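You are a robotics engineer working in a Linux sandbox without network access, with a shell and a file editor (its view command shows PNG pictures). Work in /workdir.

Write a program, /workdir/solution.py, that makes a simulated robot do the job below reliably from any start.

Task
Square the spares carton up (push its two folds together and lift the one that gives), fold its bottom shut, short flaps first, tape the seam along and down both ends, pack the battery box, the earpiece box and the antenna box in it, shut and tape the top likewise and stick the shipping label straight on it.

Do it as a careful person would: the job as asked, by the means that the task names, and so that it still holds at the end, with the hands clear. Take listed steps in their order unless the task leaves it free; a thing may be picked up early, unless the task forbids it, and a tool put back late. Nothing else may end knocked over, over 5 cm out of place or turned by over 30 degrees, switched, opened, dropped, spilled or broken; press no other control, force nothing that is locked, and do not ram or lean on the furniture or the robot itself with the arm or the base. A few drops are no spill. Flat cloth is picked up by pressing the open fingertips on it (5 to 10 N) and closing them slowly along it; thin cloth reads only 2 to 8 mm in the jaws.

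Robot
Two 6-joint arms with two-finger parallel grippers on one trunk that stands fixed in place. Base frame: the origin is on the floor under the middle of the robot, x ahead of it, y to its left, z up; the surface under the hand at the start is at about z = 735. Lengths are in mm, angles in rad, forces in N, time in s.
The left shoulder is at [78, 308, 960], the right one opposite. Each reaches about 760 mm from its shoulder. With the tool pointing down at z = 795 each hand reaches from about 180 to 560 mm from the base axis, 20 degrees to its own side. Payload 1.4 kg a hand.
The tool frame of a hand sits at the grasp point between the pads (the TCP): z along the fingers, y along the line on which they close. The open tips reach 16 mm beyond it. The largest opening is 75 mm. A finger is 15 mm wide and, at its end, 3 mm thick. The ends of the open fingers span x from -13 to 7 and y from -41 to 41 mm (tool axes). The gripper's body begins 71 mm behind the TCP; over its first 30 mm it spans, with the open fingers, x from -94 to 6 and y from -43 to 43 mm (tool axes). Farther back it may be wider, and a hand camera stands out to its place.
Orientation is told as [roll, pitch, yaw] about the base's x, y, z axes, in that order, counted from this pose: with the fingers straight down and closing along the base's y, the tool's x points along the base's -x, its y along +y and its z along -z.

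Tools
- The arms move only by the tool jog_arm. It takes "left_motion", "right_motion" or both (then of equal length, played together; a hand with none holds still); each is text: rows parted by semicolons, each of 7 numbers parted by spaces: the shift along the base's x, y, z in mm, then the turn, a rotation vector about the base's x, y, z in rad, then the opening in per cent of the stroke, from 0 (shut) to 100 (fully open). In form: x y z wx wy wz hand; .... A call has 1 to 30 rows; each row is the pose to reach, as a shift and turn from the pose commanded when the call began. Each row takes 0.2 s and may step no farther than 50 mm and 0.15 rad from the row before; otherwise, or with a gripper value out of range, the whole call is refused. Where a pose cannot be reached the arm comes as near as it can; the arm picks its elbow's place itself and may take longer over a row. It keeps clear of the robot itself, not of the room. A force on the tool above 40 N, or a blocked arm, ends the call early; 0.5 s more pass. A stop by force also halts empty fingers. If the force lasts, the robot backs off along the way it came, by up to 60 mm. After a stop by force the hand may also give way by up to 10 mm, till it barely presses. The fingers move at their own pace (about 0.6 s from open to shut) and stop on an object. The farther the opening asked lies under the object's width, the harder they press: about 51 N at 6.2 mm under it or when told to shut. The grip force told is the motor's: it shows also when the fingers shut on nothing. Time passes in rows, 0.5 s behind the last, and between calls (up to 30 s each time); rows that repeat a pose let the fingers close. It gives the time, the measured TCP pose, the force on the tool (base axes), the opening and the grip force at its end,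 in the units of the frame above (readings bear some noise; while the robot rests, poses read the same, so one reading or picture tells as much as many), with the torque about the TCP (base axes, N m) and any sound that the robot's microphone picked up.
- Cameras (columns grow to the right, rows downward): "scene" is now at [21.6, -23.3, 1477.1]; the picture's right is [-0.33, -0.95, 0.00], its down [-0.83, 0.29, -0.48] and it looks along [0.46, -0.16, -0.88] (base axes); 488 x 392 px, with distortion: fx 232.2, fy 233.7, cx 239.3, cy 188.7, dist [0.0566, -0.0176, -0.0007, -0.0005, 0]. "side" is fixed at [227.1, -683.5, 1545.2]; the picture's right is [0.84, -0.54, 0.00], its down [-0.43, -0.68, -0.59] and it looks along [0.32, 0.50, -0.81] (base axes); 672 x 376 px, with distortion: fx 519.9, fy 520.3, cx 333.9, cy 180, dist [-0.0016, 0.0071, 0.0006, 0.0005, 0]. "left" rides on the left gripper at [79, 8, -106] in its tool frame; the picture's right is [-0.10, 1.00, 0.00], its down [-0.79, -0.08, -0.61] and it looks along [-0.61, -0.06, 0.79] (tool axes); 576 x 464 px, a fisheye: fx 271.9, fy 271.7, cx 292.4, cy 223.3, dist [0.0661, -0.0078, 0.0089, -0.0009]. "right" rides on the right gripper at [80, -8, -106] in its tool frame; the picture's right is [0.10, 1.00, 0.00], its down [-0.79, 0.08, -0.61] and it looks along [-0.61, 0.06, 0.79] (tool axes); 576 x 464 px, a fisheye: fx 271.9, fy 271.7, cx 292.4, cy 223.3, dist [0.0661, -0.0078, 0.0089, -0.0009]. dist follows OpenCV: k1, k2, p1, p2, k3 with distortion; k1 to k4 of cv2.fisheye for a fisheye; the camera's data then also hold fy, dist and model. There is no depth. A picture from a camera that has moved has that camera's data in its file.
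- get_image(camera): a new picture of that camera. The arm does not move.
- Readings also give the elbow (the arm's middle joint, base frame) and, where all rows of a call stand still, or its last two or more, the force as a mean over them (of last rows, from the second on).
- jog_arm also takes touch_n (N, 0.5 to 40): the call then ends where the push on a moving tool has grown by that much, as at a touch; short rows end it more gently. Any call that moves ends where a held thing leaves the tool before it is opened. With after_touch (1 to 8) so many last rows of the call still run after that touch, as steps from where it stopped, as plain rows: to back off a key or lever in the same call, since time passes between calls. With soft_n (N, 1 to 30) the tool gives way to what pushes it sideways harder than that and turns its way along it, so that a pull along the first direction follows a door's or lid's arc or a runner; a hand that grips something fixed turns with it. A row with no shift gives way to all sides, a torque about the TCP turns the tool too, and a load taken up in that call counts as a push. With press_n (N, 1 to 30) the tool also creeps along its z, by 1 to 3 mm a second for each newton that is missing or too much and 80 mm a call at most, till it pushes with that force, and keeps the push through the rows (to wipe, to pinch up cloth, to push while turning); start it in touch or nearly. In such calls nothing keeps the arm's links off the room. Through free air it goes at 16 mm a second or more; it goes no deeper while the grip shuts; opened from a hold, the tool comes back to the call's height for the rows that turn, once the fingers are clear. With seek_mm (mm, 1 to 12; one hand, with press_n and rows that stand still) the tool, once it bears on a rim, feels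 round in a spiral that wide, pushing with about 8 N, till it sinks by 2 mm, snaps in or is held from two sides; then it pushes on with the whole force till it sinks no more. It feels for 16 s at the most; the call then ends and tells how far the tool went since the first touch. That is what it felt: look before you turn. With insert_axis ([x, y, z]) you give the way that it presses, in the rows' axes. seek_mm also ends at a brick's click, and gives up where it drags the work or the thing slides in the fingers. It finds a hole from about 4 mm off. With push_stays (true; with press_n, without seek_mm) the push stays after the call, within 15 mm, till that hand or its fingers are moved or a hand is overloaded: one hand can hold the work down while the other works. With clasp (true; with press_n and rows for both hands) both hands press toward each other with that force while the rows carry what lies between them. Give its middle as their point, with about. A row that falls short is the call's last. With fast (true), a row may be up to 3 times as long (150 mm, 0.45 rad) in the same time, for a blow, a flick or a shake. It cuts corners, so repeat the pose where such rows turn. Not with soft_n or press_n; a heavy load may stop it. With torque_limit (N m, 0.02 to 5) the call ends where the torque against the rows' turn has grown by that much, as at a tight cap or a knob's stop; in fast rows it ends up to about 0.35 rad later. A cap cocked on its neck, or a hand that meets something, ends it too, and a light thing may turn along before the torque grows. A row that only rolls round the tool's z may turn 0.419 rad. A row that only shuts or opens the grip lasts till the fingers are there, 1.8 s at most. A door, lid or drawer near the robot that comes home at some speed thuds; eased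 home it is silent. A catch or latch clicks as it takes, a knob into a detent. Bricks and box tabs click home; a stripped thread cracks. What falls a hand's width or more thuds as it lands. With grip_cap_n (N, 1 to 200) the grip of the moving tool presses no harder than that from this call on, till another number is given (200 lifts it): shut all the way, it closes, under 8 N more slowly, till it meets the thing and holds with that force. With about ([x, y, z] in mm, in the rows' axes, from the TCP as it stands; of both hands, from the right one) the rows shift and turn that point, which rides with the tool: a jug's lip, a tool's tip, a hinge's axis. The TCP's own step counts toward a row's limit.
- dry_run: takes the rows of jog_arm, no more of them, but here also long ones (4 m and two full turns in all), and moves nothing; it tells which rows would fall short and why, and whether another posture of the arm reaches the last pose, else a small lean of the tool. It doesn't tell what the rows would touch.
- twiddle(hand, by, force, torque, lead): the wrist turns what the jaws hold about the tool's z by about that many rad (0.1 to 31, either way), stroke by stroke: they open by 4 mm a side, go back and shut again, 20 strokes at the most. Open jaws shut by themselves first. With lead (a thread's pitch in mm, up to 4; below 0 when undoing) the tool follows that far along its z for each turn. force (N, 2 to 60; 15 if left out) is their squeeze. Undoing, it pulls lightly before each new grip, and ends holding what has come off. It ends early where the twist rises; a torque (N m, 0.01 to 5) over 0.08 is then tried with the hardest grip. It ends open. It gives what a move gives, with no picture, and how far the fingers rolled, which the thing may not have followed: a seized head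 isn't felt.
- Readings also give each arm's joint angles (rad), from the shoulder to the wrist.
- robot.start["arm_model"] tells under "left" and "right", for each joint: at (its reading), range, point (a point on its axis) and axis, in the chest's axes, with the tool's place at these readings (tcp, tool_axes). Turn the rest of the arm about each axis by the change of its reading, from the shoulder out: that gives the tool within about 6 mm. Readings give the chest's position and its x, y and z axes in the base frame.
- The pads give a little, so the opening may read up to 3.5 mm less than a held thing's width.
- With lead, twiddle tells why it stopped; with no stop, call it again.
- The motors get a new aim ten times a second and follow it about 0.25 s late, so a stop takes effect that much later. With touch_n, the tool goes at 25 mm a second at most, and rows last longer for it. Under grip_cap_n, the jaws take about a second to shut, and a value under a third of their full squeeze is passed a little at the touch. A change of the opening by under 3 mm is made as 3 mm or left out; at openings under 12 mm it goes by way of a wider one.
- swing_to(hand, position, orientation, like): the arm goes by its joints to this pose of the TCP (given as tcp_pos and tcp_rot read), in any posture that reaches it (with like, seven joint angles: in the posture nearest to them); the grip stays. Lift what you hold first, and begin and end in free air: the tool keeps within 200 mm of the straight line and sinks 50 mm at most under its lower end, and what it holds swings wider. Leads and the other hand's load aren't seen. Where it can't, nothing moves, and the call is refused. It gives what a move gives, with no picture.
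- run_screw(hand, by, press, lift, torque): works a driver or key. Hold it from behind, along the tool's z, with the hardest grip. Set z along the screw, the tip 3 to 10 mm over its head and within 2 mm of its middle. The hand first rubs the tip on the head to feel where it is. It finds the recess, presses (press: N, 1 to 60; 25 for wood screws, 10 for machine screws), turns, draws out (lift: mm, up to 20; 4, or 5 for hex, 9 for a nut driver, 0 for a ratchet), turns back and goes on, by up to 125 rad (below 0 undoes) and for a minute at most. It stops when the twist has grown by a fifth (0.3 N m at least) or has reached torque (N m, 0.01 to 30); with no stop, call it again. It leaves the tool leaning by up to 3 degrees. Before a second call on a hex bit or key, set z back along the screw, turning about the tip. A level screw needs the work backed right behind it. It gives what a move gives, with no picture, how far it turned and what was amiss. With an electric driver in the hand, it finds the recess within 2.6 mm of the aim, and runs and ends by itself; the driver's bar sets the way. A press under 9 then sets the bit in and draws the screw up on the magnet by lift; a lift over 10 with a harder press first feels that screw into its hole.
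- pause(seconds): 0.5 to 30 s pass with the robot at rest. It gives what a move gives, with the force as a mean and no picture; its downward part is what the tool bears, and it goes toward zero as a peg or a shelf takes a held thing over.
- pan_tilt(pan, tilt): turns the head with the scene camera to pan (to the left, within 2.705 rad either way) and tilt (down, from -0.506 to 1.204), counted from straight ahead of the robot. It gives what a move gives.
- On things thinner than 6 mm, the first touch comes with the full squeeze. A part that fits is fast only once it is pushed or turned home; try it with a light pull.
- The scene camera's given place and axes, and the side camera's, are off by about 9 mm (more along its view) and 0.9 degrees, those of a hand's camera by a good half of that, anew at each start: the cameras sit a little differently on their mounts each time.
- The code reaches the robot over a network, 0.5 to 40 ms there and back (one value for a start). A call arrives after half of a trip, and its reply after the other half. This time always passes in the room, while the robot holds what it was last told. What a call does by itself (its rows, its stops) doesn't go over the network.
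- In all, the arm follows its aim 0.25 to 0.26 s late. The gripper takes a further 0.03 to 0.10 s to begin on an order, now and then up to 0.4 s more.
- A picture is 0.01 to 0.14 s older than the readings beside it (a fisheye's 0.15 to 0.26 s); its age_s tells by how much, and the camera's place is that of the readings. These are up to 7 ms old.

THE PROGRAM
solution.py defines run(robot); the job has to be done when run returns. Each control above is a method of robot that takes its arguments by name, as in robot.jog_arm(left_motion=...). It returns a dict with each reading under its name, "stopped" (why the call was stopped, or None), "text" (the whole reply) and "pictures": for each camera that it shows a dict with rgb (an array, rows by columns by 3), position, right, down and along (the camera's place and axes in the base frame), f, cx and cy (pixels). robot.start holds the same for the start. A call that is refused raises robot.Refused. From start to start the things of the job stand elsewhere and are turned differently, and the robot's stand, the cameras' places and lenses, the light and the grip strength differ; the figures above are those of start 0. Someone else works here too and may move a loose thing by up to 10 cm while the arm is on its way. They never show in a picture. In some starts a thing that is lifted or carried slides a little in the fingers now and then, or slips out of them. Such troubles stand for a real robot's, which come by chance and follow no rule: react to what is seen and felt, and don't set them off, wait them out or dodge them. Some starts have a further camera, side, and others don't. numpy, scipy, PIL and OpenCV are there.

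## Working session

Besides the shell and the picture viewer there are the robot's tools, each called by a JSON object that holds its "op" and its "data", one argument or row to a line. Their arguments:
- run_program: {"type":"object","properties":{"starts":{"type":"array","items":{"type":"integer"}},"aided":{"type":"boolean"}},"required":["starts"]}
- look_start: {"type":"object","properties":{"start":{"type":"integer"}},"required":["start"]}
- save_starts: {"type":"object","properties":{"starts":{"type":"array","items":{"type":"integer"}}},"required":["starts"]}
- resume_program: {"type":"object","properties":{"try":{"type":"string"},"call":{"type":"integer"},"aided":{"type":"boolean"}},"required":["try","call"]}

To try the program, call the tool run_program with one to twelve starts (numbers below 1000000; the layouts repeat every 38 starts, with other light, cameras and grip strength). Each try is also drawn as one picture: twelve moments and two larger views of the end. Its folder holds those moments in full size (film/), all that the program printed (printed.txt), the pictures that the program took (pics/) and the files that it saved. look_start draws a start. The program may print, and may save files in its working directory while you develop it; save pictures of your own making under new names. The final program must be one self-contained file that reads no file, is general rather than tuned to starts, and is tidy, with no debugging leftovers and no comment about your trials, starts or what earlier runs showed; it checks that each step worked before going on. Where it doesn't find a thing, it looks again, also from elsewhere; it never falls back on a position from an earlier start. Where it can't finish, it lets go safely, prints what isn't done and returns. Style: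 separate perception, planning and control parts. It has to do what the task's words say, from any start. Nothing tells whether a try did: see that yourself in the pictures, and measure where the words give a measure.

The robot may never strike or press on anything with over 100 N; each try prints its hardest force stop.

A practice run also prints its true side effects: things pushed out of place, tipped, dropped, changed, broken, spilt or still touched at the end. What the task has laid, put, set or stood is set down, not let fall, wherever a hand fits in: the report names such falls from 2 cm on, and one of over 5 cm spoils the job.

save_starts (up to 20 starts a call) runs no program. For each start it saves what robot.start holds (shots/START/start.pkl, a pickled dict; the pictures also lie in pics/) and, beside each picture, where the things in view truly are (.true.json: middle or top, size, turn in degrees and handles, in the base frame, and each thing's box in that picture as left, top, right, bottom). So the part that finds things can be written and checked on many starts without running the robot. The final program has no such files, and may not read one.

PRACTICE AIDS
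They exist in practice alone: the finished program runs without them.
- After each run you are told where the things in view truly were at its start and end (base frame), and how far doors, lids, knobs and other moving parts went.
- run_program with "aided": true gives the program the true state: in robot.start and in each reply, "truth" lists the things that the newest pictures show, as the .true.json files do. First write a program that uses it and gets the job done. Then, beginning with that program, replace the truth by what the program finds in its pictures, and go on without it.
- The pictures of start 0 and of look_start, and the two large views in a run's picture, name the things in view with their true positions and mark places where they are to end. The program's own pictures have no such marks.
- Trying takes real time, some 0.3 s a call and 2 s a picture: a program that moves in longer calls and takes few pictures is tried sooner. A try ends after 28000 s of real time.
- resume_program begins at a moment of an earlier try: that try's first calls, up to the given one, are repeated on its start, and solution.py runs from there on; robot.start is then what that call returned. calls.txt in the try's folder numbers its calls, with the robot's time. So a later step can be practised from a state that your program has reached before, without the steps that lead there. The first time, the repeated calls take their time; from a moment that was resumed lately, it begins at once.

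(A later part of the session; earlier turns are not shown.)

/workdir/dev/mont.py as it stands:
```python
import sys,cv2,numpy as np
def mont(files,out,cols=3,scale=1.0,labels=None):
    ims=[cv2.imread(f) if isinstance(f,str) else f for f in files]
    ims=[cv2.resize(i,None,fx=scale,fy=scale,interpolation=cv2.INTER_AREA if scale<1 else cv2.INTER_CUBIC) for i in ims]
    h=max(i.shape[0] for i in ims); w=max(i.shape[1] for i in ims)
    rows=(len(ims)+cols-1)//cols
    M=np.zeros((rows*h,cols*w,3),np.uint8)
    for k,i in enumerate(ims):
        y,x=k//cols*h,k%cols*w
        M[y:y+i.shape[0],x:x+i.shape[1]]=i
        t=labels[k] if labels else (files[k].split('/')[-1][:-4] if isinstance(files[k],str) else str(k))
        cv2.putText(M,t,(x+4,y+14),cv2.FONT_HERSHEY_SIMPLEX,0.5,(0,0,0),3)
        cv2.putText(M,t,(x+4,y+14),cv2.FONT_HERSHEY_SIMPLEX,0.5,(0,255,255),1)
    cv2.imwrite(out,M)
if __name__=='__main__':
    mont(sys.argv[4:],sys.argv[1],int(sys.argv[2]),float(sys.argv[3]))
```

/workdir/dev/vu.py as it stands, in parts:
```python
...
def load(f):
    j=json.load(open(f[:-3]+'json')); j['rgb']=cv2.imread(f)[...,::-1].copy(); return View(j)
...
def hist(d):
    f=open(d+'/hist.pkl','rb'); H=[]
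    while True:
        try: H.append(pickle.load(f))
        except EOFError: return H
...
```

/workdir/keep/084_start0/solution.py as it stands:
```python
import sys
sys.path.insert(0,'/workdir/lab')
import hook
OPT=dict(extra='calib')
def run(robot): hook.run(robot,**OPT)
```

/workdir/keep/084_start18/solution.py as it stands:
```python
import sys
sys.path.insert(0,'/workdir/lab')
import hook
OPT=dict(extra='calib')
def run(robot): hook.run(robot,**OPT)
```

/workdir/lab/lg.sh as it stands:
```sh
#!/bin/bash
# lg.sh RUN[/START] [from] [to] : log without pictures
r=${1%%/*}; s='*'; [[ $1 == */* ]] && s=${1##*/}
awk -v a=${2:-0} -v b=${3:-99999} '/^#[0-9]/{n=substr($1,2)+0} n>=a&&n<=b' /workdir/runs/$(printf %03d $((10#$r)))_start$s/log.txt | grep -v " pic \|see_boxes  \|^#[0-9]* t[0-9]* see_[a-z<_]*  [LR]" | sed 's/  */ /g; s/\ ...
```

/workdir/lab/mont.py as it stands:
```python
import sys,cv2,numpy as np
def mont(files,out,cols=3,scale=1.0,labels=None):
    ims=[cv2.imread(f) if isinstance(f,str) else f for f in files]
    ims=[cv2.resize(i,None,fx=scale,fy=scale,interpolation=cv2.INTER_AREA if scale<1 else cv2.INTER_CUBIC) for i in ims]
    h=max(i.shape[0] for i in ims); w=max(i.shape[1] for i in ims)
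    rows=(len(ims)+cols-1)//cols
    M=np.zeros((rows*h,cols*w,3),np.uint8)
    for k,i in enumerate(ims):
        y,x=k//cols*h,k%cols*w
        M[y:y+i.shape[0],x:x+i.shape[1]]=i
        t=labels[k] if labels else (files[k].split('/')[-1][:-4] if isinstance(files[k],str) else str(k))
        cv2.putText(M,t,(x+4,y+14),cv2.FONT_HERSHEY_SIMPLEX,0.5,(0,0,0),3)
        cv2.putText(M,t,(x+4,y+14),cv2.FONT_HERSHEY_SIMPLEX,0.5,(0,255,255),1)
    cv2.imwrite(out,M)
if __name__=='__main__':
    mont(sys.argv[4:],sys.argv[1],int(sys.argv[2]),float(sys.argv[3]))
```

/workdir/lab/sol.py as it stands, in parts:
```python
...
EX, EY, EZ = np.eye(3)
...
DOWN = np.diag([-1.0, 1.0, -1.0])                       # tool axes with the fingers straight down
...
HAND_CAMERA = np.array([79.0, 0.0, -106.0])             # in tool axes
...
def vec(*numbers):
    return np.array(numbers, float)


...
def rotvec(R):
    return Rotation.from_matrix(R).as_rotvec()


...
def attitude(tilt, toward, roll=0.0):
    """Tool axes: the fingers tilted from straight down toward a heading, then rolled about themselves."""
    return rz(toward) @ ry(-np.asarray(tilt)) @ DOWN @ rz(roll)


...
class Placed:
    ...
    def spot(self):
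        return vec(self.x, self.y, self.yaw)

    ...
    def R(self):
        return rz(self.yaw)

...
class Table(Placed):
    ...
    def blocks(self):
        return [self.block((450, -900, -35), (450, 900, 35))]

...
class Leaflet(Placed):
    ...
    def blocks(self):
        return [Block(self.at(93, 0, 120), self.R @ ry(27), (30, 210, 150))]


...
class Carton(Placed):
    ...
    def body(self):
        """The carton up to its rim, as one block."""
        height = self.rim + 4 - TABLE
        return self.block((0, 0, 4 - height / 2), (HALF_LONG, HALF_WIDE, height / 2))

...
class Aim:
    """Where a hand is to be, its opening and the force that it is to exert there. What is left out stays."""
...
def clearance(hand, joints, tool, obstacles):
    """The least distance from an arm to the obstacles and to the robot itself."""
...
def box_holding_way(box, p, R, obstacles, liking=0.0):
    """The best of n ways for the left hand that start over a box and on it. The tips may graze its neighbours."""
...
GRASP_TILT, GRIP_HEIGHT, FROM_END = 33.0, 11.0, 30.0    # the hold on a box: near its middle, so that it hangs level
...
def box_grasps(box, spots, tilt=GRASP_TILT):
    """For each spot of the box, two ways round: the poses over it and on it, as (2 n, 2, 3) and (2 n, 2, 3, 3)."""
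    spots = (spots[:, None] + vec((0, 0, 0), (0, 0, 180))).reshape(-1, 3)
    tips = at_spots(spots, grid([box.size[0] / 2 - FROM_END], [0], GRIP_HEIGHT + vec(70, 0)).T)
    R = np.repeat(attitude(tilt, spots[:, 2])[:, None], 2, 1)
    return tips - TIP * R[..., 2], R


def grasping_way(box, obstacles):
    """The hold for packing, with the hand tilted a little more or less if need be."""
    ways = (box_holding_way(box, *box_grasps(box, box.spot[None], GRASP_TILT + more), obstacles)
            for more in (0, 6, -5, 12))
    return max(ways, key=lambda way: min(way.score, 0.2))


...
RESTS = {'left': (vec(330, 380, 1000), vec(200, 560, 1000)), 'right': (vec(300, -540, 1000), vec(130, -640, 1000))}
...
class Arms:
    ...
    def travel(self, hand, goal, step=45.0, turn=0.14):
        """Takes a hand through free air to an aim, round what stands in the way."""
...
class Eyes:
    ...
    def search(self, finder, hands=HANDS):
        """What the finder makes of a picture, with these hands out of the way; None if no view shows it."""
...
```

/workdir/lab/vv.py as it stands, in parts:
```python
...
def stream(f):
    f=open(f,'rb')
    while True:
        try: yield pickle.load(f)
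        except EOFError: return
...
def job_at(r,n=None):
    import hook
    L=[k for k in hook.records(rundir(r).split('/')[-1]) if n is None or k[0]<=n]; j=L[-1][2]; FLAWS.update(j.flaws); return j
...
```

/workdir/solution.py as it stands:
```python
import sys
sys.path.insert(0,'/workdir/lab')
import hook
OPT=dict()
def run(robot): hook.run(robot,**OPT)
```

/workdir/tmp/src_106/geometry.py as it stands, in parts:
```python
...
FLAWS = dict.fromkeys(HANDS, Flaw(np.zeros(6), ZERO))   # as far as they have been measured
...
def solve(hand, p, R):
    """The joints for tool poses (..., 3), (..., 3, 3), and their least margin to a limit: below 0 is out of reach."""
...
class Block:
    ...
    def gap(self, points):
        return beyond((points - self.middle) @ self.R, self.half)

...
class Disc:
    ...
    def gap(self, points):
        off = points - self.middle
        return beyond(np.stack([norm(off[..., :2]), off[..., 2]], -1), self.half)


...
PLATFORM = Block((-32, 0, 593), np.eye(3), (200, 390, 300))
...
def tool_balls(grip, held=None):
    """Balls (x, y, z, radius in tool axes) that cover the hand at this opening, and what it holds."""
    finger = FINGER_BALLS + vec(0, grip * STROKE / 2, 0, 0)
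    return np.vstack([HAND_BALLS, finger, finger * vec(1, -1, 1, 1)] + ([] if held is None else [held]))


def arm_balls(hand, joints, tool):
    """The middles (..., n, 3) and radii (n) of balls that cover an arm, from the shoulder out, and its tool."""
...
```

```bash
cd /workdir; export OMP_NUM_THREADS=1 PYTHONPATH=$PYTHONPATH:lab:tmp; W=170 lab/lg.sh 106/18 470 530 | cut -c1-170 | head -60; W=260 lab/lg.sh 106/37 286 300 | cut -c1-260
```

```text
#470 t801 spread L[464 -56 768] F[1 -1 0] w47.9 
#471 t802 spread L[464 -56 767] F[-1 1 0] w51.9 
#472 t803 spread L[464 -56 767] F[-2 1 0] w54.7 
#473 t804 spread L[464 -56 767] F[-2 1 0] w39.8 
#474 t806 put_box L[465 -59 804] F[0 0 -1] w39.8 
#475 t809 put_box L[477 -78 962] F[6 -4 0] w39.8 | 436 -42 -57.0 U sk-1.5 LRFB -0 0 1 0
#476 t812 look_inside L[469 29 969] F[6 -3 2] w74.8 
 INSIDE earpiece box True [-3.1 51.3 -79. ] (13, 3)
== 7 pack the boxes @477 t812 cpu67 real898
 SEE carton 439 -42 -56.0 U sk0.6 LRFB 1 1 1 1 | true 435 -39 -57.0 U sk-1.5 LRFB -0 ? ? 0
 SEE antenna box 534 131 94.4 | true 523 133 94.0
#496 t837 grip_box L[536 113 835] F[-6 1 -1] w59.6 | 435 -39 -57.0 U sk-1.5 LRFB -0 0 ? 0
#498 t839 grip_box L[538 112 779] F[8 0 4] w59.8 | 436 -42 -57.0 U sk-1.5 LRFB -0 ? ? 0
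#499 t844 grip_box L[539 109 778] F[-3 0 4] 
!! Trouble: the antenna box is not between the fingers.
#500 t845 let_go L[539 109 780] F[6 -1 0] 
#501 t846 free L[535 132 823] F[0 0 -2] | 435 -39 -57.0 U sk-1.5 LRFB -0 0 ? 0
#502 t848 free L[535 140 897] F[8 -1 1] | 435 -39 -57.0 U sk-1.5 LRFB -0 0 1 0
#503 t850 free L[327 367 1004] F[2 0 1] | 435 -39 -57.0 U sk-1.5 LRFB -0 ? ? 0
== 7 pack the boxes @503 t850 cpu69 real931
 SEE carton 439 -42 -56.0 U sk0.6 LRFB 1 1 1 0 | true 435 -39 -57.0 U sk-1.5 LRFB -0 ? ? 0
 SEE antenna box 547 130 99.1 | true 538 132 99.0
#522 t874 grip_box L[550 113 835] F[-12 2 0] w59.8 | 435 -39 -57.0 U sk-1.5 LRFB -0 0 ? 0
#524 t875 grip_box L[551 112 778] F[3 1 4] w59.9 
#525 t881 grip_box L[554 108 778] F[1 0 3] 
!! Trouble: the antenna box is not between the fingers.
#526 t882 let_go L[554 108 778] F[-8 1 1] 
#527 t883 free L[548 131 821] F[0 0 -2] 
#528 t884 free L[547 138 900] F[-7 1 -2] | 435 -39 -57.0 U sk-1.5 LRFB -0 0 1 0
#529 t887 free L[328 365 1004] F[4 1 2] | 435 -39 -57.0 U sk-1.5 LRFB -0 ? ? 0
== 7 pack the boxes @529 t887 cpu70 real968
 SEE carton 417 -97 -61.4 B sk0.9 LRFB 90 90 90 90 | true 410 -95 -62.0 U sk-2.3 LRFB 1 -0 1 ?
 TAPED (-100, 0, 4) 0.0
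== 7 pack the boxes @288 t551 cpu47 real673
 SEE carton 416 -96 -61.6 U sk1.2 LRFB 0 -0 1 -0 | true 410 -95 -62.0 U sk-2.3 LRFB 1 -0 1 ?
 SEE battery box 302 107 27.7 | true 299 106 27.0
 SEE earpiece box 471 175 48.3 | true 467 172 49.0
 SEE antenna box 347 224 18.7 | true 343 222 -161.0
#293 t555 grip_box L[307 113 833] F[-2 1 2] w75.0 | 411 -98 -62.0 U sk-2.3 LRFB 1 ? 1 0
#295 t556 grip_box L[306 114 806] F[0 0 1] w75.0 {'left hand out of reach, approached as far as the arm can': "row 3 (row 3: the arm would meet the robot's body; short by 9.0 mm and 0.0 rad)"} 
!! Trouble: a move ended early: left hand out of reach, approached as far as the arm can: row 3 (row 3: the arm would meet the robot's body; short by 9.0 mm and 0.0 rad).
#296 t556 let_go L[306 114 806] F[1 0 0] w75.0 
#297 t558 free L[306 114 806] F[0 0 1] w75.0 
#298 t559 free L[298 115 876] F[-1 0 -3] w75.0 
#299 t561 free L[324 374 994] F[-1 -1 -4] w75.0 | 410 -95 -62.0 U sk-2.3 LRFB 1 -0 1 ?
#300 t562 free swing_to L[326 374 1000] F[-2 0 -1] w75.0 
== 7 pack the boxes @300 t562 cpu48 real682
```

```bash
cd /workdir; export OMP_NUM_THREADS=1 PYTHONPATH=$PYTHONPATH:lab:tmp; sed -n 140,266p src/geometry.py; cat > tmp/a2.py <<'E'
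from vv import *
j=job_at('106/37',300)
box=j.things['battery box']; print(box, FLAWS['left'].angles*57.3, FLAWS['left'].shift)
ob=[b for n,t in j.things.items() if n!=box.name for b in t.blocks()]
w=grasping_way(box,ob); print(w.score,w.p,w.R[1][:,2]*100)
for more in (0,6,-5,12):
    w=box_holding_way(box,*box_grasps(box,box.spot[None],GRASP_TILT+more),ob)
    q=solve('left',w.p,w.R)[0]
    for qq,sh in ((q,0),(q-FLAWS['left'].angles,FLAWS['left'].shift)):
        m,r=arm_balls('left',qq,tool_balls(100)); g=PLATFORM.gap(m-sh)-r
        print(more,round(w.score,2),g[:,4:].min(-1),g[:,4:].argmin(-1)+4)
E
python3 tmp/a2.py; grep -l "would meet" runs/*/printed.txt | tr '\n' ' '
```

```text
    return (faces * (1 - share) + np.roll(faces, -1, 1) * share).reshape(-1, 3)


def links(hand, joints):
    """Shoulder, elbow, start of the forearm, wrist, wrist hub and TCP, and the tool's axes, for joints (..., 6)."""
    R = spin(2, joints[..., 0])
    shoulder = ARM_FOOT[hand] + FLAWS[hand].shift + R @ vec(20, 0, 0)
    R = R @ spin(1, joints[..., 1])
    elbow = shoulder + R @ vec(0, 0, UPPER_ARM)
    R = R @ spin(1, joints[..., 2])
    fore, wrist = elbow + R @ vec(40, 0, 55), elbow + R @ vec(245, 0, 60)
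    R = R @ spin(1, joints[..., 3])
    hub = wrist + R @ vec(74, 0, 0)
    R = R @ spin(2, -joints[..., 4]) @ spin(0, joints[..., 5])
    return shoulder, elbow, fore, wrist, hub, hub + R @ vec(166.3, 0, -44), R @ AHEAD


def tool_pose(hand, joints):
    return links(hand, joints)[5:]


def solve(hand, p, R):
    """The joints for tool poses (..., 3), (..., 3, 3), and their least margin to a limit: below 0 is out of reach."""
    hub = p - 166.3 * R[..., 2] - 44 * R[..., 0] - ARM_FOOT[hand] - FLAWS[hand].shift
    swing = np.arctan2(hub[..., 1], hub[..., 0])
    M = spin(2, -swing) @ R @ AHEAD.T
    pitch = np.arctan2(-M[..., 2, 0], M[..., 0, 0])
    out, up = np.hypot(hub[..., 0], hub[..., 1]) - 20 - 74 * np.cos(pitch), hub[..., 2] + 74 * np.sin(pitch)
    span = np.hypot(out, up)
    bend = np.arccos(np.clip((span ** 2 - UPPER_ARM ** 2 - FOREARM ** 2) / (2 * UPPER_ARM * FOREARM), -1, 1))
    shoulder = np.arctan2(out, up) - np.arctan2(FOREARM * np.sin(bend), UPPER_ARM + FOREARM * np.cos(bend))
    elbow = bend - np.pi / 2 + FOREARM_BEND
    joints = np.stack([swing, shoulder, elbow, pitch - shoulder - elbow, -np.arcsin(np.clip(M[..., 1, 0], -1, 1)),
                       np.arctan2(-M[..., 1, 2], M[..., 1, 1])], -1)
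    motors = joints - FLAWS[hand].angles
    margin = np.minimum(motors - LOWEST, HIGHEST - motors).min(-1)
    return joints, np.minimum(margin, (UPPER_ARM + FOREARM - 8 - span) / 100)


def true_joints(hand, p, R):
    """Where the joints really are when this tool pose is read."""
    return solve(hand, p + FLAWS[hand].shift, R)[0] + FLAWS[hand].angles


def jacobian(hand, joints):
    """6 x 6: the TCP's shift and turn for a unit turn of each joint."""
    shoulder, elbow, _, wrist, hub, p, R = links(hand, joints)
    pitch_axis = spin(2, joints[0]) @ EY
    axes = [EZ, pitch_axis, pitch_axis, pitch_axis, np.cross(pitch_axis, unit(hub - wrist)), R[:, 2]]
    at = [ARM_FOOT[hand] + FLAWS[hand].shift, shoulder, elbow, wrist, hub, hub]
    return np.column_stack([np.r_[np.cross(axis, p - point), axis] for axis, point in zip(axes, at)])


def beyond(points, half):
    """How far points lie outside a box with these half sizes round the origin; below 0 is inside."""
    excess = np.abs(points) - half
    return norm(np.maximum(excess, 0)) + np.minimum(excess.max(-1), 0)


class Block:
    """A box in the room: its middle, its axes and its half sizes."""

    def __init__(self, middle, R, half):
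        self.middle, self.R, self.half = np.array(middle, float), R, np.array(half, float)

    def gap(self, points):
        return beyond((points - self.middle) @ self.R, self.half)

    def grown(self, by):
        """The block with its upright sides set farther out."""
        return Block(self.middle, self.R, self.half + (by, by, 0))

    def sunk(self, depth):
        return Block(self.middle - depth * EZ, self.R, self.half)

    def faces(self):
        """The six faces, each as four corners."""
        square = vec((-1, -1), (1, -1), (1, 1), (-1, 1))
        unit_faces = np.array([np.insert(square, axis, side, 1) for axis in range(3) for side in (-1, 1)])
        return self.middle + (unit_faces * self.half) @ self.R.T


class Disc:
    """A round thing that lies flat."""

    def __init__(self, middle, radius, half_height):
        self.middle, self.half = middle, vec(radius, half_height)

    def gap(self, points):
        off = points - self.middle
        return beyond(np.stack([norm(off[..., :2]), off[..., 2]], -1), self.half)


class Balls:
    """A body in the room, covered by balls."""

    def __init__(self, middles, radii):
        self.middles, self.radii = middles.reshape(-1, 3), np.broadcast_to(radii, middles.shape[:-1]).ravel()

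    def gap(self, points):
        squares = (points ** 2).sum(-1)[..., None] - 2 * points @ self.middles.T + (self.middles ** 2).sum(-1)
        return (np.sqrt(np.maximum(squares, 0)) - self.radii).min(-1)


PLATFORM = Block((-32, 0, 593), np.eye(3), (200, 390, 300))
MAST = Block((0, 0, 1250), np.eye(3), (50, 50, 350))
HAND_BALLS = vec((-44, 0, -200, 42), (-44, 0, -150, 42), (-66, 0, -92, 42), (-26, 0, -92, 42),
                 (79, 0, -106, 20), (35, 0, -125, 14))
FINGER_BALLS = vec((-3, 2, 9, 8), (-8, 5, -8, 13), (-18, 9, -32, 20), (-34, 12, -58, 26), (-7, 17, -62, 16),
                   (-78, 10, -63, 17))
ARM_RADII = vec(40, 40, 40, 40, 37, 37, 37, 37, 40, 39)


def tool_balls(grip, held=None):
    """Balls (x, y, z, radius in tool axes) that cover the hand at this opening, and what it holds."""
    finger = FINGER_BALLS + vec(0, grip * STROKE / 2, 0, 0)
    return np.vstack([HAND_BALLS, finger, finger * vec(1, -1, 1, 1)] + ([] if held is None else [held]))


def arm_balls(hand, joints, tool):
    """The middles (..., n, 3) and radii (n) of balls that cover an arm, from the shoulder out, and its tool."""
    shoulder, elbow, fore, wrist, hub, p, R = links(hand, joints)
    motor = hub + 70 * np.cross(unit(hub - wrist), spin(2, joints[..., 0]) @ EY)
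    arm = [shoulder + (elbow - shoulder) * share for share in (0.3, 0.55, 0.8, 1)]
    arm += [fore + (wrist - fore) * share for share in (0, 0.25, 0.5, 0.75, 1)] + [motor]
    middles = np.concatenate([np.stack(arm, -2), p[..., None, :] + tool[:, :3] @ np.swapaxes(R, -1, -2)], -2)
    return middles, np.r_[ARM_RADII, tool[:, 3]]
Box(x=301.67191432875177, y=107.30020281959699, yaw=27.654337335453793, name='battery box', floor=735.0) [ 0.2 -0.1 -0.  -3.   0.  -2.4] [-8.5  4.5 -2.8]
0.29722280598746526 [[307.2 110.2 829.4]
 [307.2 110.2 759.4]] [ 48.2  25.3 -83.9]
0 0.3 [9.4 9.4] [14 14]
0 0.3 [7.9 7.8] [14 14]
6 -0.01 [4.6 4.6] [14 14]
6 -0.01 [3.2 3.1] [14 14]
-5 0.46 [14.4 14.4] [14 14]
-5 0.46 [12.9 12.7] [14 14]
12 -0.13 [1.1 1.1] [14 14]
12 -0.13 [ 0.  -0.1] [14 14]
```

```bash
cd /workdir; export OMP_NUM_THREADS=1 PYTHONPATH=$PYTHONPATH:lab:tmp; grep -c "robot's body" runs/*/printed.txt runs/*/log.txt 2>/dev/null | grep -v ":0" | tr '\n' ' '; ls runs/106_start37; ls lab tmp/*.py | tr '\n' ' '; cat lab/hook.py
```

```text
runs/021_start14/log.txt:1 runs/097_start27/log.txt:1 runs/106_start37/log.txt:6 calls.txt
eye.pkl
film
film.png
hist.pkl
keep.pkl
log.txt
pics
printed.txt
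solution.py
tmp/a.py tmp/a1.py tmp/a2.py tmp/b.py tmp/cal1.py tmp/cal2.py tmp/cal3.py tmp/cal4.py tmp/cal5.py tmp/ct.py tmp/ct2.py tmp/e.py tmp/ins.py tmp/ins2.py tmp/ins3.py tmp/labt.py tmp/ly.py tmp/ly2.py tmp/r1.py tmp/r2.py tmp/r3.py tmp/r4.py tmp/terr.py tmp/zerr.py  lab: __pycache__ armgap.py boxset.py build.py bx.py climbs.py crop.py drags.py ed.py ends.py extras.py fake.py flaps.py flaps2.py flex.py gaps.py gr.py hook.py labels.py lag.py lay.py laycache.py lays.py laytest.py lg.sh mont.py mv.py parksim.py pk.py raises.py rforce.py rolls.py seerr.py sol.py sum.sh tapes.py tips.py top.py touch.py tp.sh tru.py ups.py vv.py why.py import pickle,os,sys,time,traceback,glob,io,numpy as np
import sol as S
from tru import *
np.set_printoptions(precision=1,suppress=True,linewidth=200)
_f=None
def log(*a):
    global _f
    if _f is None: _f=open('log.txt','a')
    print(*a,file=_f,flush=True)
KNOWN=('stops so far','stopped','text','t','truth','pictures','chest position','chest axes','head pan, tilt')
def caller():
    f=sys._getframe(2); names=[]
    while f:
        if type(f.f_locals.get('self')).__name__ in('Job','Taping') and f.f_code.co_name not in('repeat','<lambda>'): names.append(f.f_code.co_name)
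        f=f.f_back
    return '<'.join(names[:2])
class Spy:
    def __init__(s,robot):
        s._r=robot; s.start=robot.start; s.Refused=robot.Refused; s.n=0; s.T={}; s.all={}; s.hist=open('hist.pkl','ab'); s.said=''; s.job=None; s.t=0; s.heard=''
        s._t(robot.start)
    def _t(s,r):
        if r.get('truth'): s.T={t['name']:t for t in r['truth']}; s.all.update(s.T)
    def __getattr__(s,name):
        f=getattr(s._r,name)
        def g(**kw):
            s.n+=1; who=caller()
            try: r=f(**kw)
            except s.Refused as e:
                log('#%d %s REFUSED %s'%(s.n,name,e)); raise
            s._t(r); s.t=r.get('t',s.t)
            pickle.dump((s.n,name,kw,{k:v for k,v in r.items() if k not in('pictures','text')},who),s.hist); s.hist.flush()
            if name=='get_image': log('#%d'%s.n,who,'pic',kw['camera']); return r
            if name=='pan_tilt': return r
            hs=[h for h in S.HANDS if h+'_motion' in kw or kw.get('hand')==h]
            ex={k:v for k,v in r.items() if k not in KNOWN and not any(k==h+x for h in S.HANDS for x in('_tcp_pos','_tcp_rot','_wrist_force','_torque','_width','_grip_force','_joint angles','_elbow','_mean force'," joints allow a turn about the tool's z of"))}
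            now=show(true_carton(S,s.T)) if s.T else ''
            log('#%d t%.0f'%(s.n,s.t),who,name if name!='jog_arm' else '',*['%s%s F%s w%.1f'%(h[0].upper(),np.array(r[h+'_tcp_pos']).round().astype(int),np.array(r[h+'_wrist_force']).round().astype(int),r[h+'_width']) for h in hs],'STOP '+str(r['stopped']) if r.get('stopped') else '',ex or '','| '+now if now!=s.said else '')
            s.said=now
            return r
        return g
class P(pickle.Pickler):
    def persistent_id(s,o): return 'robot' if isinstance(o,Spy) else None
def records(run,robot=None):
    class U(pickle.Unpickler):
        def persistent_load(s,k): return robot
    f=open('/workdir/runs/'+run+'/keep.pkl','rb')
    while True:
        try: yield U(f).load()
        except EOFError: return
S.Job0=S.Job
class Stop(BaseException): pass
def run(robot,resume=None,upto=99,extra=None,fallback=False,fine=None,turns=999,sets={}):
    vars(S).update(sets)
    spy=Spy(robot); first=0; t0=time.time()
    if resume:
        n,first,job=[k for k in records(resume[0],spy) if k[0]==resume[1]][-1]; spy.n=n
        S.FLAWS.update(getattr(job,'flaws',{}))
        for k,v in dict(overfolded=['left','right']*2*(first in(5,9)),carried=None,unchecked=None,tries=0,effort=1.0,misreading=-6.0).items(): vars(job).setdefault(k,v)
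        job.packed=set(job.packed)
        vars(job.eyes).setdefault('shades',{})
        if 'left_tcp_pos' in robot.start: job.arms.state=robot.start
    else: job=S.Job(spy)
    spy.job=job; eyes=open('eye.pkl','ab')
    said=[]
    def say(*a):
        log('!!',*a); said.append(a[0][:40])
        if len(said)<4: print('#%d'%spy.n,' '.join(a)[:90])
        if said[-3:]==[said[-1]]*3: raise Stop
    S.print=say
    find,picture,hand_picture=S.Eyes.note,S.Eyes.picture,S.Eyes.hand_picture
    def find2(s,name,*a,**k):
        try: t=find(s,name,*a,**k)
        except S.Failed:
            t=true_thing(S,spy.all,name)
            if not fallback or t is None or isinstance(t,str): raise
            if isinstance(t,S.Carton): t=S.replace(t,skew=0,**{f:getattr(s.arms.things[name],f,0) for f in S.SIDES if getattr(t,f)==-99})
            s.arms.things[name]=t; log('!! FALLBACK',name)
        log('   SEE',name,show(t),'| true',show(true_thing(S,spy.T,name))); return t
    def keep(f,cam):
        def g(s,*a,**k):
            p=f(s,*a,**k); pickle.dump(dict(n=spy.n,cam=cam or a[0],who=caller(),arms=p.arms,mount=s.mounts.get(cam or a[0]),flaws=dict(S.FLAWS),data={k:v for k,v in p.data.items() if k!='rgb'},things=dict(s.arms.things),truth=spy.T,
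               state={k:v for k,v in s.arms.state.items() if k not in('pictures','text','truth')},grasp=job.grasp),eyes); eyes.flush(); return p
        return g
    S.Eyes.note,S.Eyes.picture,S.Eyes.hand_picture=find2,keep(picture,'scene'),keep(hand_picture,None)
    import extras; extras.patch(S,spy,job,log)
    if fine: extras.fine(S,spy,log,*fine)
    count=[0]
    if extra: return getattr(extras,extra)(S,spy,job,log)
    plan=job.plan; keepf=open('keep.pkl','ab')
    def wrap(i,what,step):
        def g():
            count[0]+=1
            if i>upto or count[0]>turns: raise Stop
            job.flaws=dict(S.FLAWS); P(keepf).dump((spy.n,i,job)); keepf.flush()
            log('== %d %s @%d t%.0f cpu%.0f real%.0f'%(i,what,spy.n,spy.t,time.process_time(),time.time()-t0)); return step()
        return g
    steps=[(what,wrap(i,what,step),turns) for i,(what,step,turns) in enumerate(plan())][first:]
    S.Job.plan=lambda s:steps
    class J:
        def __new__(c,r): return job
    S.Job=J
    job.__class__=S.Job0; S.Job0.__qualname__='Job0'
    try: S.run(spy)
    except Stop: pass
    except Exception: log(traceback.format_exc()); print(traceback.format_exc()[-700:])
    if robot.__class__.__name__!='Fake': robot.pan_tilt(pan=2.6,tilt=0)
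    log('== END @%d t%.0f cpu%.0f real%.0f'%(spy.n,spy.t,time.process_time(),time.time()-t0))
```

```bash
cd /workdir; export OMP_NUM_THREADS=1 PYTHONPATH=$PYTHONPATH:lab:tmp; grep -h "robot's body" runs/021_start14/log.txt runs/097_start27/log.txt | cut -c1-250; grep -n "^def " lab/extras.py; cat >> lab/extras.py <<'E'
def bodymap(S,spy,job,log):
    import numpy as np, pickle
    arms=job.arms; rnd=np.random.default_rng(1); out=[]
    arms.travel('right',S.Aim(S.RESTS['right'][0],S.attitude(20,0)))
    arms.travel('left',S.Aim(S.vec(380,100,950),S.attitude(20,0)))
    R=S.attitude(*rnd.uniform((0,-90,-180),(75,90,180),(60000,3)).T)
    p=rnd.uniform((200,-150,750),(420,300,950),(60000,3))
    q,m=S.solve('left',p,R); ok=m>0.15
    p,R,q=p[ok],R[ok],q[ok]
    mid,rad=S.arm_balls('left',q,S.tool_balls(100)); g=(S.PLATFORM.gap(mid)-rad)[:,4:]
    gm=g.min(-1); which=g.argmin(-1)+4
    q2,m2=S.solve('left',p+50*S.EX,R)
    sel=np.flatnonzero((gm>-6)&(gm<22)&(m2>0.1))
    picks=[]
    for w in set(which[sel]): picks+=list(sel[which[sel]==w][:200 if w==14 else 25])
    p0,R0=arms.sent['left']
    for i in picks:
        rows='; '.join(' '.join('%.4f'%v for v in (*(pp-p0),*S.rotvec(R[i]@R0.T),100)) for pp in (p[i]+50*S.EX,p[i]))
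        try: r=spy._r.dry_run(left_motion=rows)
        except Exception as e: log('ref',e); continue
        out.append((p[i],R[i],gm[i],which[i],r['text']))
    pickle.dump(out,open('body.pkl','wb'))
E
python3 lab/build.py dev "extra='bodymap'"
```

```text
#34 t40   L [291 -70 800] F[-1  0  0] w0.0  {'left hand out of reach, approached as far as the arm can': "row 2 (row 2: the arm would meet the robot's body; short by 16.0 mm and 0.0 rad)"}
#295 t540 hold_seam<tape  L[344 -90 937] F[ 0  1 14] w74.9  {'left hand out of reach, approached as far as the arm can': "row 3 (row 3: the arm would meet the robot's body; short by 16.0 mm and 0.052 rad)"} 
3:def patch(S,spy,job,log):
32:def fine(S,spy,log,who,cam=None):
43:def calib(S,spy,job,log):
60:def ends(S,spy,job,log):
2989 lines; 0 long
unused globals: []
```

{"op": "run_program", "data": {
  "starts": [37],
  "aided": true
}}

```text
start 37: the program ran to its end; ended at 25 s after 625 calls; force stops 0; side effects: none; picture: runs/107_start37/film.png
truly, at the start (base frame, mm): spares carton middle [340.0, -128.0, 737.0], turned -86.0 degrees; battery box middle [299.0, 106.0, 749.0], turned 27.0 degrees; spares carton inside top [296.0, -131.0, 823.0], turned -86.0 degrees; earpiece box middle [467.0, 172.0, 751.0], turned 49.0 degrees; antenna box middle [343.0, 222.0, 748.0], turned -161.0 degrees; shipping label middle [602.0, 131.0, 810.0], turned -108.0 degrees; spares carton left wall middle [338.0, -93.0, 744.0], turned to 2.0 degrees (shut 90.0, open 0.0); spares carton left bottom flap middle [248.0, -99.0, 744.0], turned to 0.0 degrees (shut 90.0, open 0.0); spares carton front bottom flap middle [247.0, -134.0, 737.0], turned to 0.0 degrees (shut 90.0, open 0.0); spares carton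 left top flap middle [428.0, -87.0, 744.0], turned to 0.0 degrees (shut 90.0, open 0.0); spares carton front top flap middle [434.0, -122.0, 737.0], turned to 0.0 degrees (shut 90.0, open 0.0); spares carton back wall middle [351.0, -298.0, 747.0], turned to 178.0 degrees (shut 90.0, open 0.0); spares carton back bottom flap middle [258.0, -304.0, 747.0], turned to 0.0 degrees (shut 90.0, open 0.0); spares carton back top flap middle [445.0, -292.0, 747.0], turned to 0.0 degrees (shut 90.0, open 0.0); spares carton right wall middle [354.0, -333.0, 740.0], turned to 2.0 degrees (shut 90.0, open 0.0); spares carton right bottom flap middle [264.0, -339.0, 740.0], turned to -0.0 degrees (shut 90.0, open 0.0)
truly, at the end (base frame, mm): spares carton middle [340.0, -128.0, 737.0], turned -86.0 degrees; battery box middle [299.0, 106.0, 749.0], turned 27.0 degrees; spares carton inside top [296.0, -131.0, 823.0], turned -86.0 degrees; earpiece box middle [467.0, 172.0, 751.0], turned 49.0 degrees; antenna box middle [343.0, 222.0, 748.0], turned -161.0 degrees; shipping label middle [602.0, 131.0, 810.0], turned -108.0 degrees; spares carton left top flap middle [428.0, -87.0, 744.0], turned to 0.0 degrees (shut 90.0, open 0.0); spares carton left wall middle [338.0, -93.0, 744.0], turned to 2.0 degrees (shut 90.0, open 0.0); red tape gun middle [453.0, -499.0, 764.0], turned 9.0 degrees; spares carton front top flap middle [434.0, -122.0, 737.0], turned to 0.0 degrees (shut 90.0, open 0.0); label feeder middle [627.0, 123.0, 772.0], turned -108.0 degrees; spares carton left bottom flap middle [248.0, -99.0, 744.0], turned to 0.0 degrees (shut 90.0, open 0.0); spares carton right bottom flap middle [264.0, -339.0, 740.0], turned to -0.0 degrees (shut 90.0, open 0.0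); spares carton right wall middle [354.0, -333.0, 740.0], turned to 2.0 degrees (shut 90.0, open 0.0); spares carton front bottom flap middle [247.0, -134.0, 737.0], turned to 0.0 degrees (shut 90.0, open 0.0); spares carton back bottom flap middle [258.0, -304.0, 747.0], turned to 0.0 degrees (shut 90.0, open 0.0)
truly, parts that move: spares carton left wall turns from 90 (shut) to 0 (open) degrees: 2 at the start, 2 to 2 on the way, 2 at the end; spares carton left bottom flap turns from 90 (shut) to 0 (open) degrees: 0 at the start, 0 to 0 on the way, 0 at the end; spares carton front bottom flap turns from 90 (shut) to 0 (open) degrees: 0 at the start, 0 to 0 on the way, 0 at the end; spares carton left top flap turns from 90 (shut) to 0 (open) degrees: 0 at the start, 0 to 0 on the way, 0 at the end; spares carton front top flap turns from 90 (shut) to 0 (open) degrees: 0 at the start, 0 to 0 on the way, 0 at the end; spares carton back wall turns from 90 (shut) to 0 (open) degrees: 178 at the start, 178 to 178 on the way, 178 at the end; spares carton back bottom flap turns from 90 (shut) to 0 (open) degrees: 0 at the start, 0 to 0 on the way, 0 at the end; spares carton back top flap turns from 90 (shut) to 0 (open) degrees: 0 at the start, 0 to 0 on the way, 0 at the end
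```

```bash
cd /workdir; export OMP_NUM_THREADS=1 PYTHONPATH=$PYTHONPATH:lab:tmp; cat > tmp/a3.py <<'E'
from vv import *
import re,collections
D=pickle.load(open('runs/107_start37/body.pkl','rb')); print(len(D))
print(collections.Counter(re.sub(r'[-\d.]+','N',d[4])[:200] for d in D).most_common(6))
for w in sorted({d[3] for d in D}):
    L=[(d[2],'row 2' in d[4] and "body" in d[4]) for d in D if d[3]==w]
    bad=sorted(g for g,b in L if b); good=sorted(g for g,b in L if not b)
    print(w,len(L),'bad max',np.round(bad[-6:],1),'good min',np.round(good[:6],1))
E
python3 tmp/a3.py
```

```text
623
[('every row is in reach', 596), ("left hand would fall short: row N (row N: the arm would meet the robot's body; short by N mm and N rad; no clear posture reaches the last pose from here; it does with the tool turned by [N, N, N] rad ", 22), ("left hand would fall short: row N, N (row N: the arm would meet the robot's body; short by N mm and N rad; no clear posture reaches the last pose from here; it does with the tool turned by [N, N, N] r", 2), ('left hand would fall short: row N (row N: joint N at its end (N is at the shoulder); short by N mm and N rad; another posture of the arm reaches the last pose)', 1), ('left hand would fall short: row N, N (row N: joint N at its end (N is at the shoulder); short by N mm and N rad; another posture of the arm reaches the last pose)', 1), ("left hand would fall short: row N, N (row N: the arm would meet the robot's body; short by N mm and N rad; no clear posture reaches the last pose from here)", 1)]
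7 1 bad max [] good min [2.3]
8 25 bad max [-5.1] good min [-4.4 -1.7 -0.4  1.1  2.4  2.8]
9 10 bad max [3.3] good min [-5.3 -4.9 -4.3  0.3  1.9  9.3]
10 25 bad max [] good min [1.5 1.6 2.2 2.3 2.8 3.7]
11 25 bad max [] good min [-5.3 -4.9 -3.7 -2.6 -1.2  2.9]
12 25 bad max [] good min [-5.7 -5.  -4.9 -4.8 -2.3 -1.1]
13 4 bad max [] good min [-3.6 -3.1 -2.6  7.9]
14 200 bad max [-2.2 -1.7 -1.3 -1.  14.3 19.9] good min [-5.7 -5.1 -4.9 -4.8 -4.8 -4.6]
15 8 bad max [-5.8  1.2] good min [ 1.4  7.4  7.8 17.8 18.9 20.1]
16 25 bad max [] good min [-5.8 -4.9 -3.5 -3.4  5.2  5.3]
17 25 bad max [] good min [-6.  -4.7 -3.7 -2.6 -0.4  4.7]
18 25 bad max [-4.1] good min [-1.8 -1.4  0.2  0.8  1.2  2. ]
19 25 bad max [] good min [-4.5 -3.5 -0.6  2.1  8.7  9.9]
20 25 bad max [ 8.4 15.4] good min [-5.4 -5.3 -4.7 -2.3 -0.5  0.6]
21 25 bad max [] good min [-4.1 -3.7  0.6  1.4  1.7  2.3]
22 25 bad max [21.9] good min [-4.8 -4.2 -3.3 -2.3 -1.3  3. ]
23 25 bad max [] good min [-4.1 -3.1 -2.  -1.6  0.5  0.6]
24 25 bad max [] good min [-5.6 -4.  -2.1 -0.1  0.9  5.4]
25 25 bad max [] good min [-4.7 -4.7 -4.1 -3.3 -2.7 -2.7]
26 25 bad max [1.4] good min [-5.7 -3.6 -2.4 -2.2 -1.4 -0.7]
27 25 bad max [-3.  -2.1] good min [-4.4 -3.8 -1.2 -0.4  0.1  2.4]
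```

```bash
cd /workdir; export OMP_NUM_THREADS=1 PYTHONPATH=$PYTHONPATH:lab:tmp; cat > tmp/a3.py <<'E'
from vv import *
import re,collections
D=pickle.load(open('runs/107_start37/body.pkl','rb'))
for d in D:
    if 'body' in d[4]:
        q=solve('left',d[0],d[1])[0]; m,r=arm_balls('left',q,tool_balls(100))
        print(d[3],round(d[2],1),m[d[3]].round(),'cam',m[14].round(),'clr %.0f'%clearance('left',q,tool_balls(100),[]),q.round(1),re.search('short by [\d.]+',d[4])[0])
print(sorted((round(d[2]),*arm_balls('left',solve('left',d[0],d[1])[0],tool_balls(100))[0][14].round().astype(int).tolist()) for d in D if d[3]==14 and d[2]<5 and 'body' not in d[4]))
H=list(stream('runs/106_start37/hist.pkl'))
for n,name,kw,r,who in H[292:295]:
    if name=='jog_arm': print(n,kw,r['left_tcp_pos'],r['left_tcp_rot'],r['left_joint angles'])
E
python3 tmp/a3.py 2>&1 | cut -c1-1200
```

```text
/workdir/tmp/a3.py:7: SyntaxWarning: invalid escape sequence '\d'
  print(d[3],round(d[2],1),m[d[3]].round(),'cam',m[14].round(),'clr %.0f'%clearance('left',q,tool_balls(100),[]),q.round(1),re.search('short by [\d.]+',d[4])[0])
8 -5.1 [203. 136. 861.] cam [301. 205. 865.] clr -10 [-0.9  1.   0.9 -1.2 -1.   1.7] short by 12.0
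9 3.3 [208.  88. 907.] cam [123. 253. 950.] clr -2 [-1.   0.3  0.8  1.2 -1.2 -0.7] short by 17.0
14 16.9 [ 69. 259. 930.] cam [ 69. 259. 930.] clr -29 [-1.2 -0.9  1.1  1.2 -1.  -1.1] short by 32.0
14 -5.7 [182.  66. 847.] cam [182.  66. 847.] clr -11 [-0.9  0.6  0.4  0.7 -0.6 -0.9] short by 10.0
14 14.3 [ 95. 242. 927.] cam [ 95. 242. 927.] clr -5 [-0.8 -0.2  1.   1.  -0.9 -0.9] short by 33.0
14 -3.2 [185. 142. 794.] cam [185. 142. 794.] clr -8 [-0.9  0.3  1.1 -0.4 -0.9 -0.5] short by 8.0
14 -3.2 [185. -26. 779.] cam [185. -26. 779.] clr -8 [-0.9  0.7  0.9 -1.  -0.1 -1.1] short by 3.0
14 -1.7 [129. 305. 911.] cam [129. 305. 911.] clr -7 [ 0.6 -0.3  1.2  0.5  1.   0.2] short by 10.0
14 -3.1 [185.  90. 827.] cam [185.  90. 827.] clr -8 [-0.5  0.4  1.2 -0.6  0.  -1.3] short by 14.0
14 -1.3 [187.  43. 855.] cam [187.  43. 855.] clr -6 [-1.   0.1  0.9  0.5 -0.8 -1.9] short by 10.0
14 -2.2 [186. -87. 866.] cam [186. -87. 866.] clr -7 [-1.2  0.4  0.7 -0.5 -0.6 -0.8] short by 6.0
14 -1.0 [187.  69. 813.] cam [187.  69. 813.] clr -6 [-1.1  0.5  0.6  0.1 -0.8 -0.5] short by 4.0
14 -4.7 [183. 278. 812.] cam [183. 278. 812.] clr -10 [ 0.2  0.5  1.1 -0.2  1.2  0.1] short by 8.0
14 14.1 [ 91. 310. 927.] cam [ 91. 310. 927.] clr -44 [-1.5 -1.   1.2  1.  -1.1 -0.5] short by 10.0
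14 19.9 [ 97. 236. 933.] cam [ 97. 236. 933.] clr -1 [-0.5 -1.1  1.2  0.7 -0.3 -0.5] short by 40.0
15 1.2 [ 183. -117.  862.] cam [ 190. -127.  816.] clr -4 [-1.3  0.7  0.1  0.5 -1.3 -1.6] short by 7.0
15 -5.8 [176. 114. 891.] cam [188. 129. 847.] clr -11 [-1.2  0.1  1.2 -0.9 -0.8  0.1] short by 5.0
18 -4.1 [183. 329. 897.] cam [106. 267. 982.] clr -20 [ 0.4 -0.5  1.1  0.9  0.5 -0.2] short by 35.0
20 15.4 [195. 368. 909.] cam [112. 351. 981.] clr -4 [0.8 0.2 0.8 1.4 1.  0.8] short by 22.0
20 8.4 [192. 339. 896.] cam [136. 329. 991.] clr 3 [0.5 0.2 0.8 1.2 0.8 0.4] short by 13.0
22 21.9 [196. 136. 904.] cam [104. 238. 955.] clr -4 [-0.8 -0.7  1.   0.6 -0.1 -0.2] short by 33.0
24 -5.6 [174. 216. 906.] cam [ 79. 294. 950.] clr -58 [-1.2 -0.6  1.1  1.  -0.9 -0.4] short by 29.0
26 1.4 [185. 207. 886.] cam [123. 293. 917.] clr -4 [-0.5 -0.4  1.2  0.5 -0.3  0.1] short by 17.0
27 -2.1 [183. -91. 824.] cam [324.   2. 834.] clr -7 [-1.1  0.6  0.6 -0.4  0.1  1.2] short by 5.0
27 -3.0 [182. 164. 841.] cam [325. 213. 917.] clr -8 [-0.8  0.2  1.   0.4 -0.2  1.7] short by 5.0
[(-6, 180, 39, 901), (-5, 154, 69, 908), (-5, 163, 277, 908), (-5, 170, 229, 908), (-5, 183, 159, 781), (-5, 183, 175, 871), (-5, 183, 276, 864), (-4, 126, 224, 909), (-4, 136, 135, 909), (-4, 172, 271, 909), (-4, 181, 46, 902), (-4, 184, 30, 864), (-4, 184, 57, 876), (-4, 184, 79, 874), (-4, 184, 151, 869), (-4, 184, 224, 874), (-3, 116, 190, 910), (-3, 162, -84, 910), (-2, 131, -69, 911), (-2, 134, 17, 911), (-2, 146, -18, 911), (-2, 146, 234, 911), (-2, 173, 85, 910), (-2, 175, 193, 910), (-2, 186, -76, 875), (-2, 186, -53, 881), (-2, 186, -36, 880), (-2, 186, -33, 832), (-2, 186, 42, 879), (-2, 186, 302, 880), (-2, 186, 322, 873), (-1, 92, 62, 912), (-1, 124, 189, 912), (-1, 132, 117, 912), (-1, 133, 172, 912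), (-1, 144, -103, 912), (-1, 157, 77, 912), (-1, 182, -37, 906), (-1, 187, -26, 861), (-1, 187, 173, 834), (0, 106, 173, 913), (0, 159, 215, 913), (0, 173, -45, 913), (1, 134, -31, 914), (1, 179, -47, 911), (1, 189, -104, 895), (1, 189, -10, 872), (1, 189, 70, 875), (1, 189, 157, 845), (2, 152, 212, 915), (2, 153, 264, 915), (2, 159, 59, 915), (2, 182, 66, 909), (2, 187, 55, 904), (2, 190, 51, 897), (2, 190, 291, 861), (3, 110, 223, 916), (3, 125, 107, 916), (3, 149, 303, 
293 {'left_motion': '11.6835 -30.7622 -22.0169 0.0201 0.0350 0.0663 100.0000; 19.3639 -63.0471 -43.7458 0.0486 0.0517 0.1314 100.0000; 22.9496 -96.2207 -65.3171 0.0808 0.0495 0.1949 100.0000; 22.4070 -129.7135 -86.7874 0.1122 0.0279 0.2565 100.0000; 17.7369 -163.0108 -108.1387 0.1381 -0.0130 0.3158 100.0000; 8.9524 -195.6451 -129.2698 0.1535 -0.0726 0.3722 100.0000; -3.9415 -227.1746 -149.9673 0.1527 -0.1502 0.4252 100.0000; -20.9808 -257.1820 -169.8751 0.1290 -0.2436 0.4738 100.0000'} [307.1, 112.8, 832.9] [0.084, -0.555, 0.396] [0.817, 0.251, 0.0, 2.173, 0.593, 2.119, 1.203]
295 {'left_motion': '-0.0179 0.0189 -11.6652 -0.0000 0.0000 0.0000 100.0000; -0.0357 0.0378 -23.3303 -0.0000 -0.0000 -0.0000 100.0000; -0.0535 0.0566 -34.9953 -0.0000 0.0000 -0.0000 100.0000; -0.0712 0.0754 -46.6603 0.0000 0.0000 -0.0000 100.0000; -0.0889 0.0941 -58.3252 0.0000 0.0000 0.0000 100.0000; -0.1065 0.1127 -69.9900 -0.0000 0.0000 0.0000 100.0000'} [306.3, 113.6, 806.3] [0.084, -0.555, 0.4] [0.815, 0.316, 0.0, 2.218, 0.485, 2.119, 1.204]
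```

```bash
cd /workdir; export OMP_NUM_THREADS=1 PYTHONPATH=$PYTHONPATH:lab:tmp; cat > tmp/a3.py <<'E'
from vv import *
import re,collections
np.set_printoptions(precision=2)
D=pickle.load(open('runs/107_start37/body.pkl','rb'))
R=Rotation.from_euler('xyz',[0.084,-0.555,0.4]).as_matrix()@DOWN
D.append((vec(309,113,798),R,0,14,'body short by 9'))
H=list(stream('runs/106_start37/hist.pkl'))
L=[]
for d in D:
    c=d[0]+d[1]@HAND_CAMERA
    if d[3]==14 and c[2]<885 and c[0]<(215 if 'body' in d[4] else 200):
        s=float(re.search(r'short by ([\d.]+)',d[4])[1]) if 'body' in d[4] else 0
        L.append((s>0,round(c[0]-168+s),s,(-EX@d[1]).round(2).tolist(),c.round()))
for l in sorted(L,key=lambda l:l[:2]): print(*l)
E
python3 tmp/a3.py 2>&1 | cut -c1-200
```

```text
False 15 0 [0.69, -0.34, -0.64] [183. 276. 864.]
False 15 0 [0.81, -0.46, -0.37] [183. 159. 781.]
False 15 0 [0.82, 0.56, -0.13] [183. 175. 871.]
False 16 0 [0.92, 0.27, -0.28] [184.  57. 876.]
False 16 0 [0.52, -0.85, -0.03] [184.  30. 864.]
False 16 0 [0.95, -0.15, -0.28] [184. 224. 874.]
False 16 0 [0.99, -0.12, -0.01] [184. 151. 869.]
False 16 0 [0.68, 0.31, -0.67] [184.  79. 874.]
False 18 0 [0.82, -0.5, -0.27] [186.  42. 879.]
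False 18 0 [1.0, 0.03, -0.01] [186. -76. 875.]
False 18 0 [0.24, -0.72, -0.64] [186. -53. 881.]
False 18 0 [0.53, -0.78, -0.33] [186. 322. 873.]
False 18 0 [0.52, -0.57, -0.64] [186. -33. 832.]
False 18 0 [0.93, 0.2, -0.3] [186. -36. 880.]
False 18 0 [0.61, 0.44, -0.66] [186. 302. 880.]
False 19 0 [0.07, -0.6, -0.8] [187. -26. 861.]
False 19 0 [0.51, -0.71, -0.48] [187. 173. 834.]
False 21 0 [0.95, 0.26, -0.17] [189.  70. 875.]
False 21 0 [0.88, -0.37, -0.29] [189. 157. 845.]
False 21 0 [0.99, -0.14, -0.01] [189. -10. 872.]
False 22 0 [0.42, -0.84, -0.33] [190. 291. 861.]
False 23 0 [0.5, -0.8, -0.32] [191.  77. 784.]
False 25 0 [0.94, 0.31, -0.16] [193. 247. 853.]
False 26 0 [0.65, 0.04, -0.76] [194. 117. 848.]
False 26 0 [0.88, -0.47, -0.03] [194.  89. 881.]
False 26 0 [0.77, -0.62, -0.15] [194.  35. 849.]
False 28 0 [0.93, -0.35, -0.06] [196. 265. 873.]
False 28 0 [0.88, 0.15, -0.46] [196.  80. 828.]
False 29 0 [0.62, 0.76, -0.18] [197. -56. 855.]
False 29 0 [0.57, 0.24, -0.78] [197. 134. 859.]
False 29 0 [0.73, -0.17, -0.66] [197. 117. 804.]
False 29 0 [0.98, 0.11, -0.13] [197.  21. 883.]
False 29 0 [0.82, 0.55, -0.13] [ 197. -123.  873.]
False 30 0 [0.89, 0.4, -0.21] [198. 124. 770.]
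False 30 0 [0.95, 0.11, -0.29] [198. 218. 841.]
False 30 0 [0.79, 0.43, -0.44] [198. 137. 782.]
False 31 0 [0.85, -0.44, -0.28] [199. -18. 809.]
False 31 0 [0.67, 0.02, -0.74] [199. -35. 820.]
False 31 0 [0.95, 0.19, -0.23] [199.  96. 817.]
False 31 0 [0.9, 0.25, -0.36] [199. -99. 835.]
False 31 0 [0.74, 0.36, -0.57] [ 199. -103.  807.]
False 32 0 [0.75, -0.59, -0.3] [200. 241. 786.]
True 20 3.0 [0.81, -0.04, -0.58] [185. -26. 779.]
True 23 4.0 [0.64, -0.24, -0.73] [187.  69. 813.]
True 23 8.0 [0.92, -0.26, -0.31] [183. 278. 812.]
True 24 10.0 [0.91, 0.01, -0.41] [182.  66. 847.]
True 24 6.0 [0.54, -0.2, -0.82] [186. -87. 866.]
True 25 8.0 [0.55, 0.04, -0.83] [185. 142. 794.]
True 29 10.0 [0.36, 0.72, -0.59] [187.  43. 855.]
True 31 14.0 [0.69, 0.55, -0.48] [185.  90. 827.]
True 40 9.0 [0.78, 0.43, -0.45] [199.  57. 846.]
```

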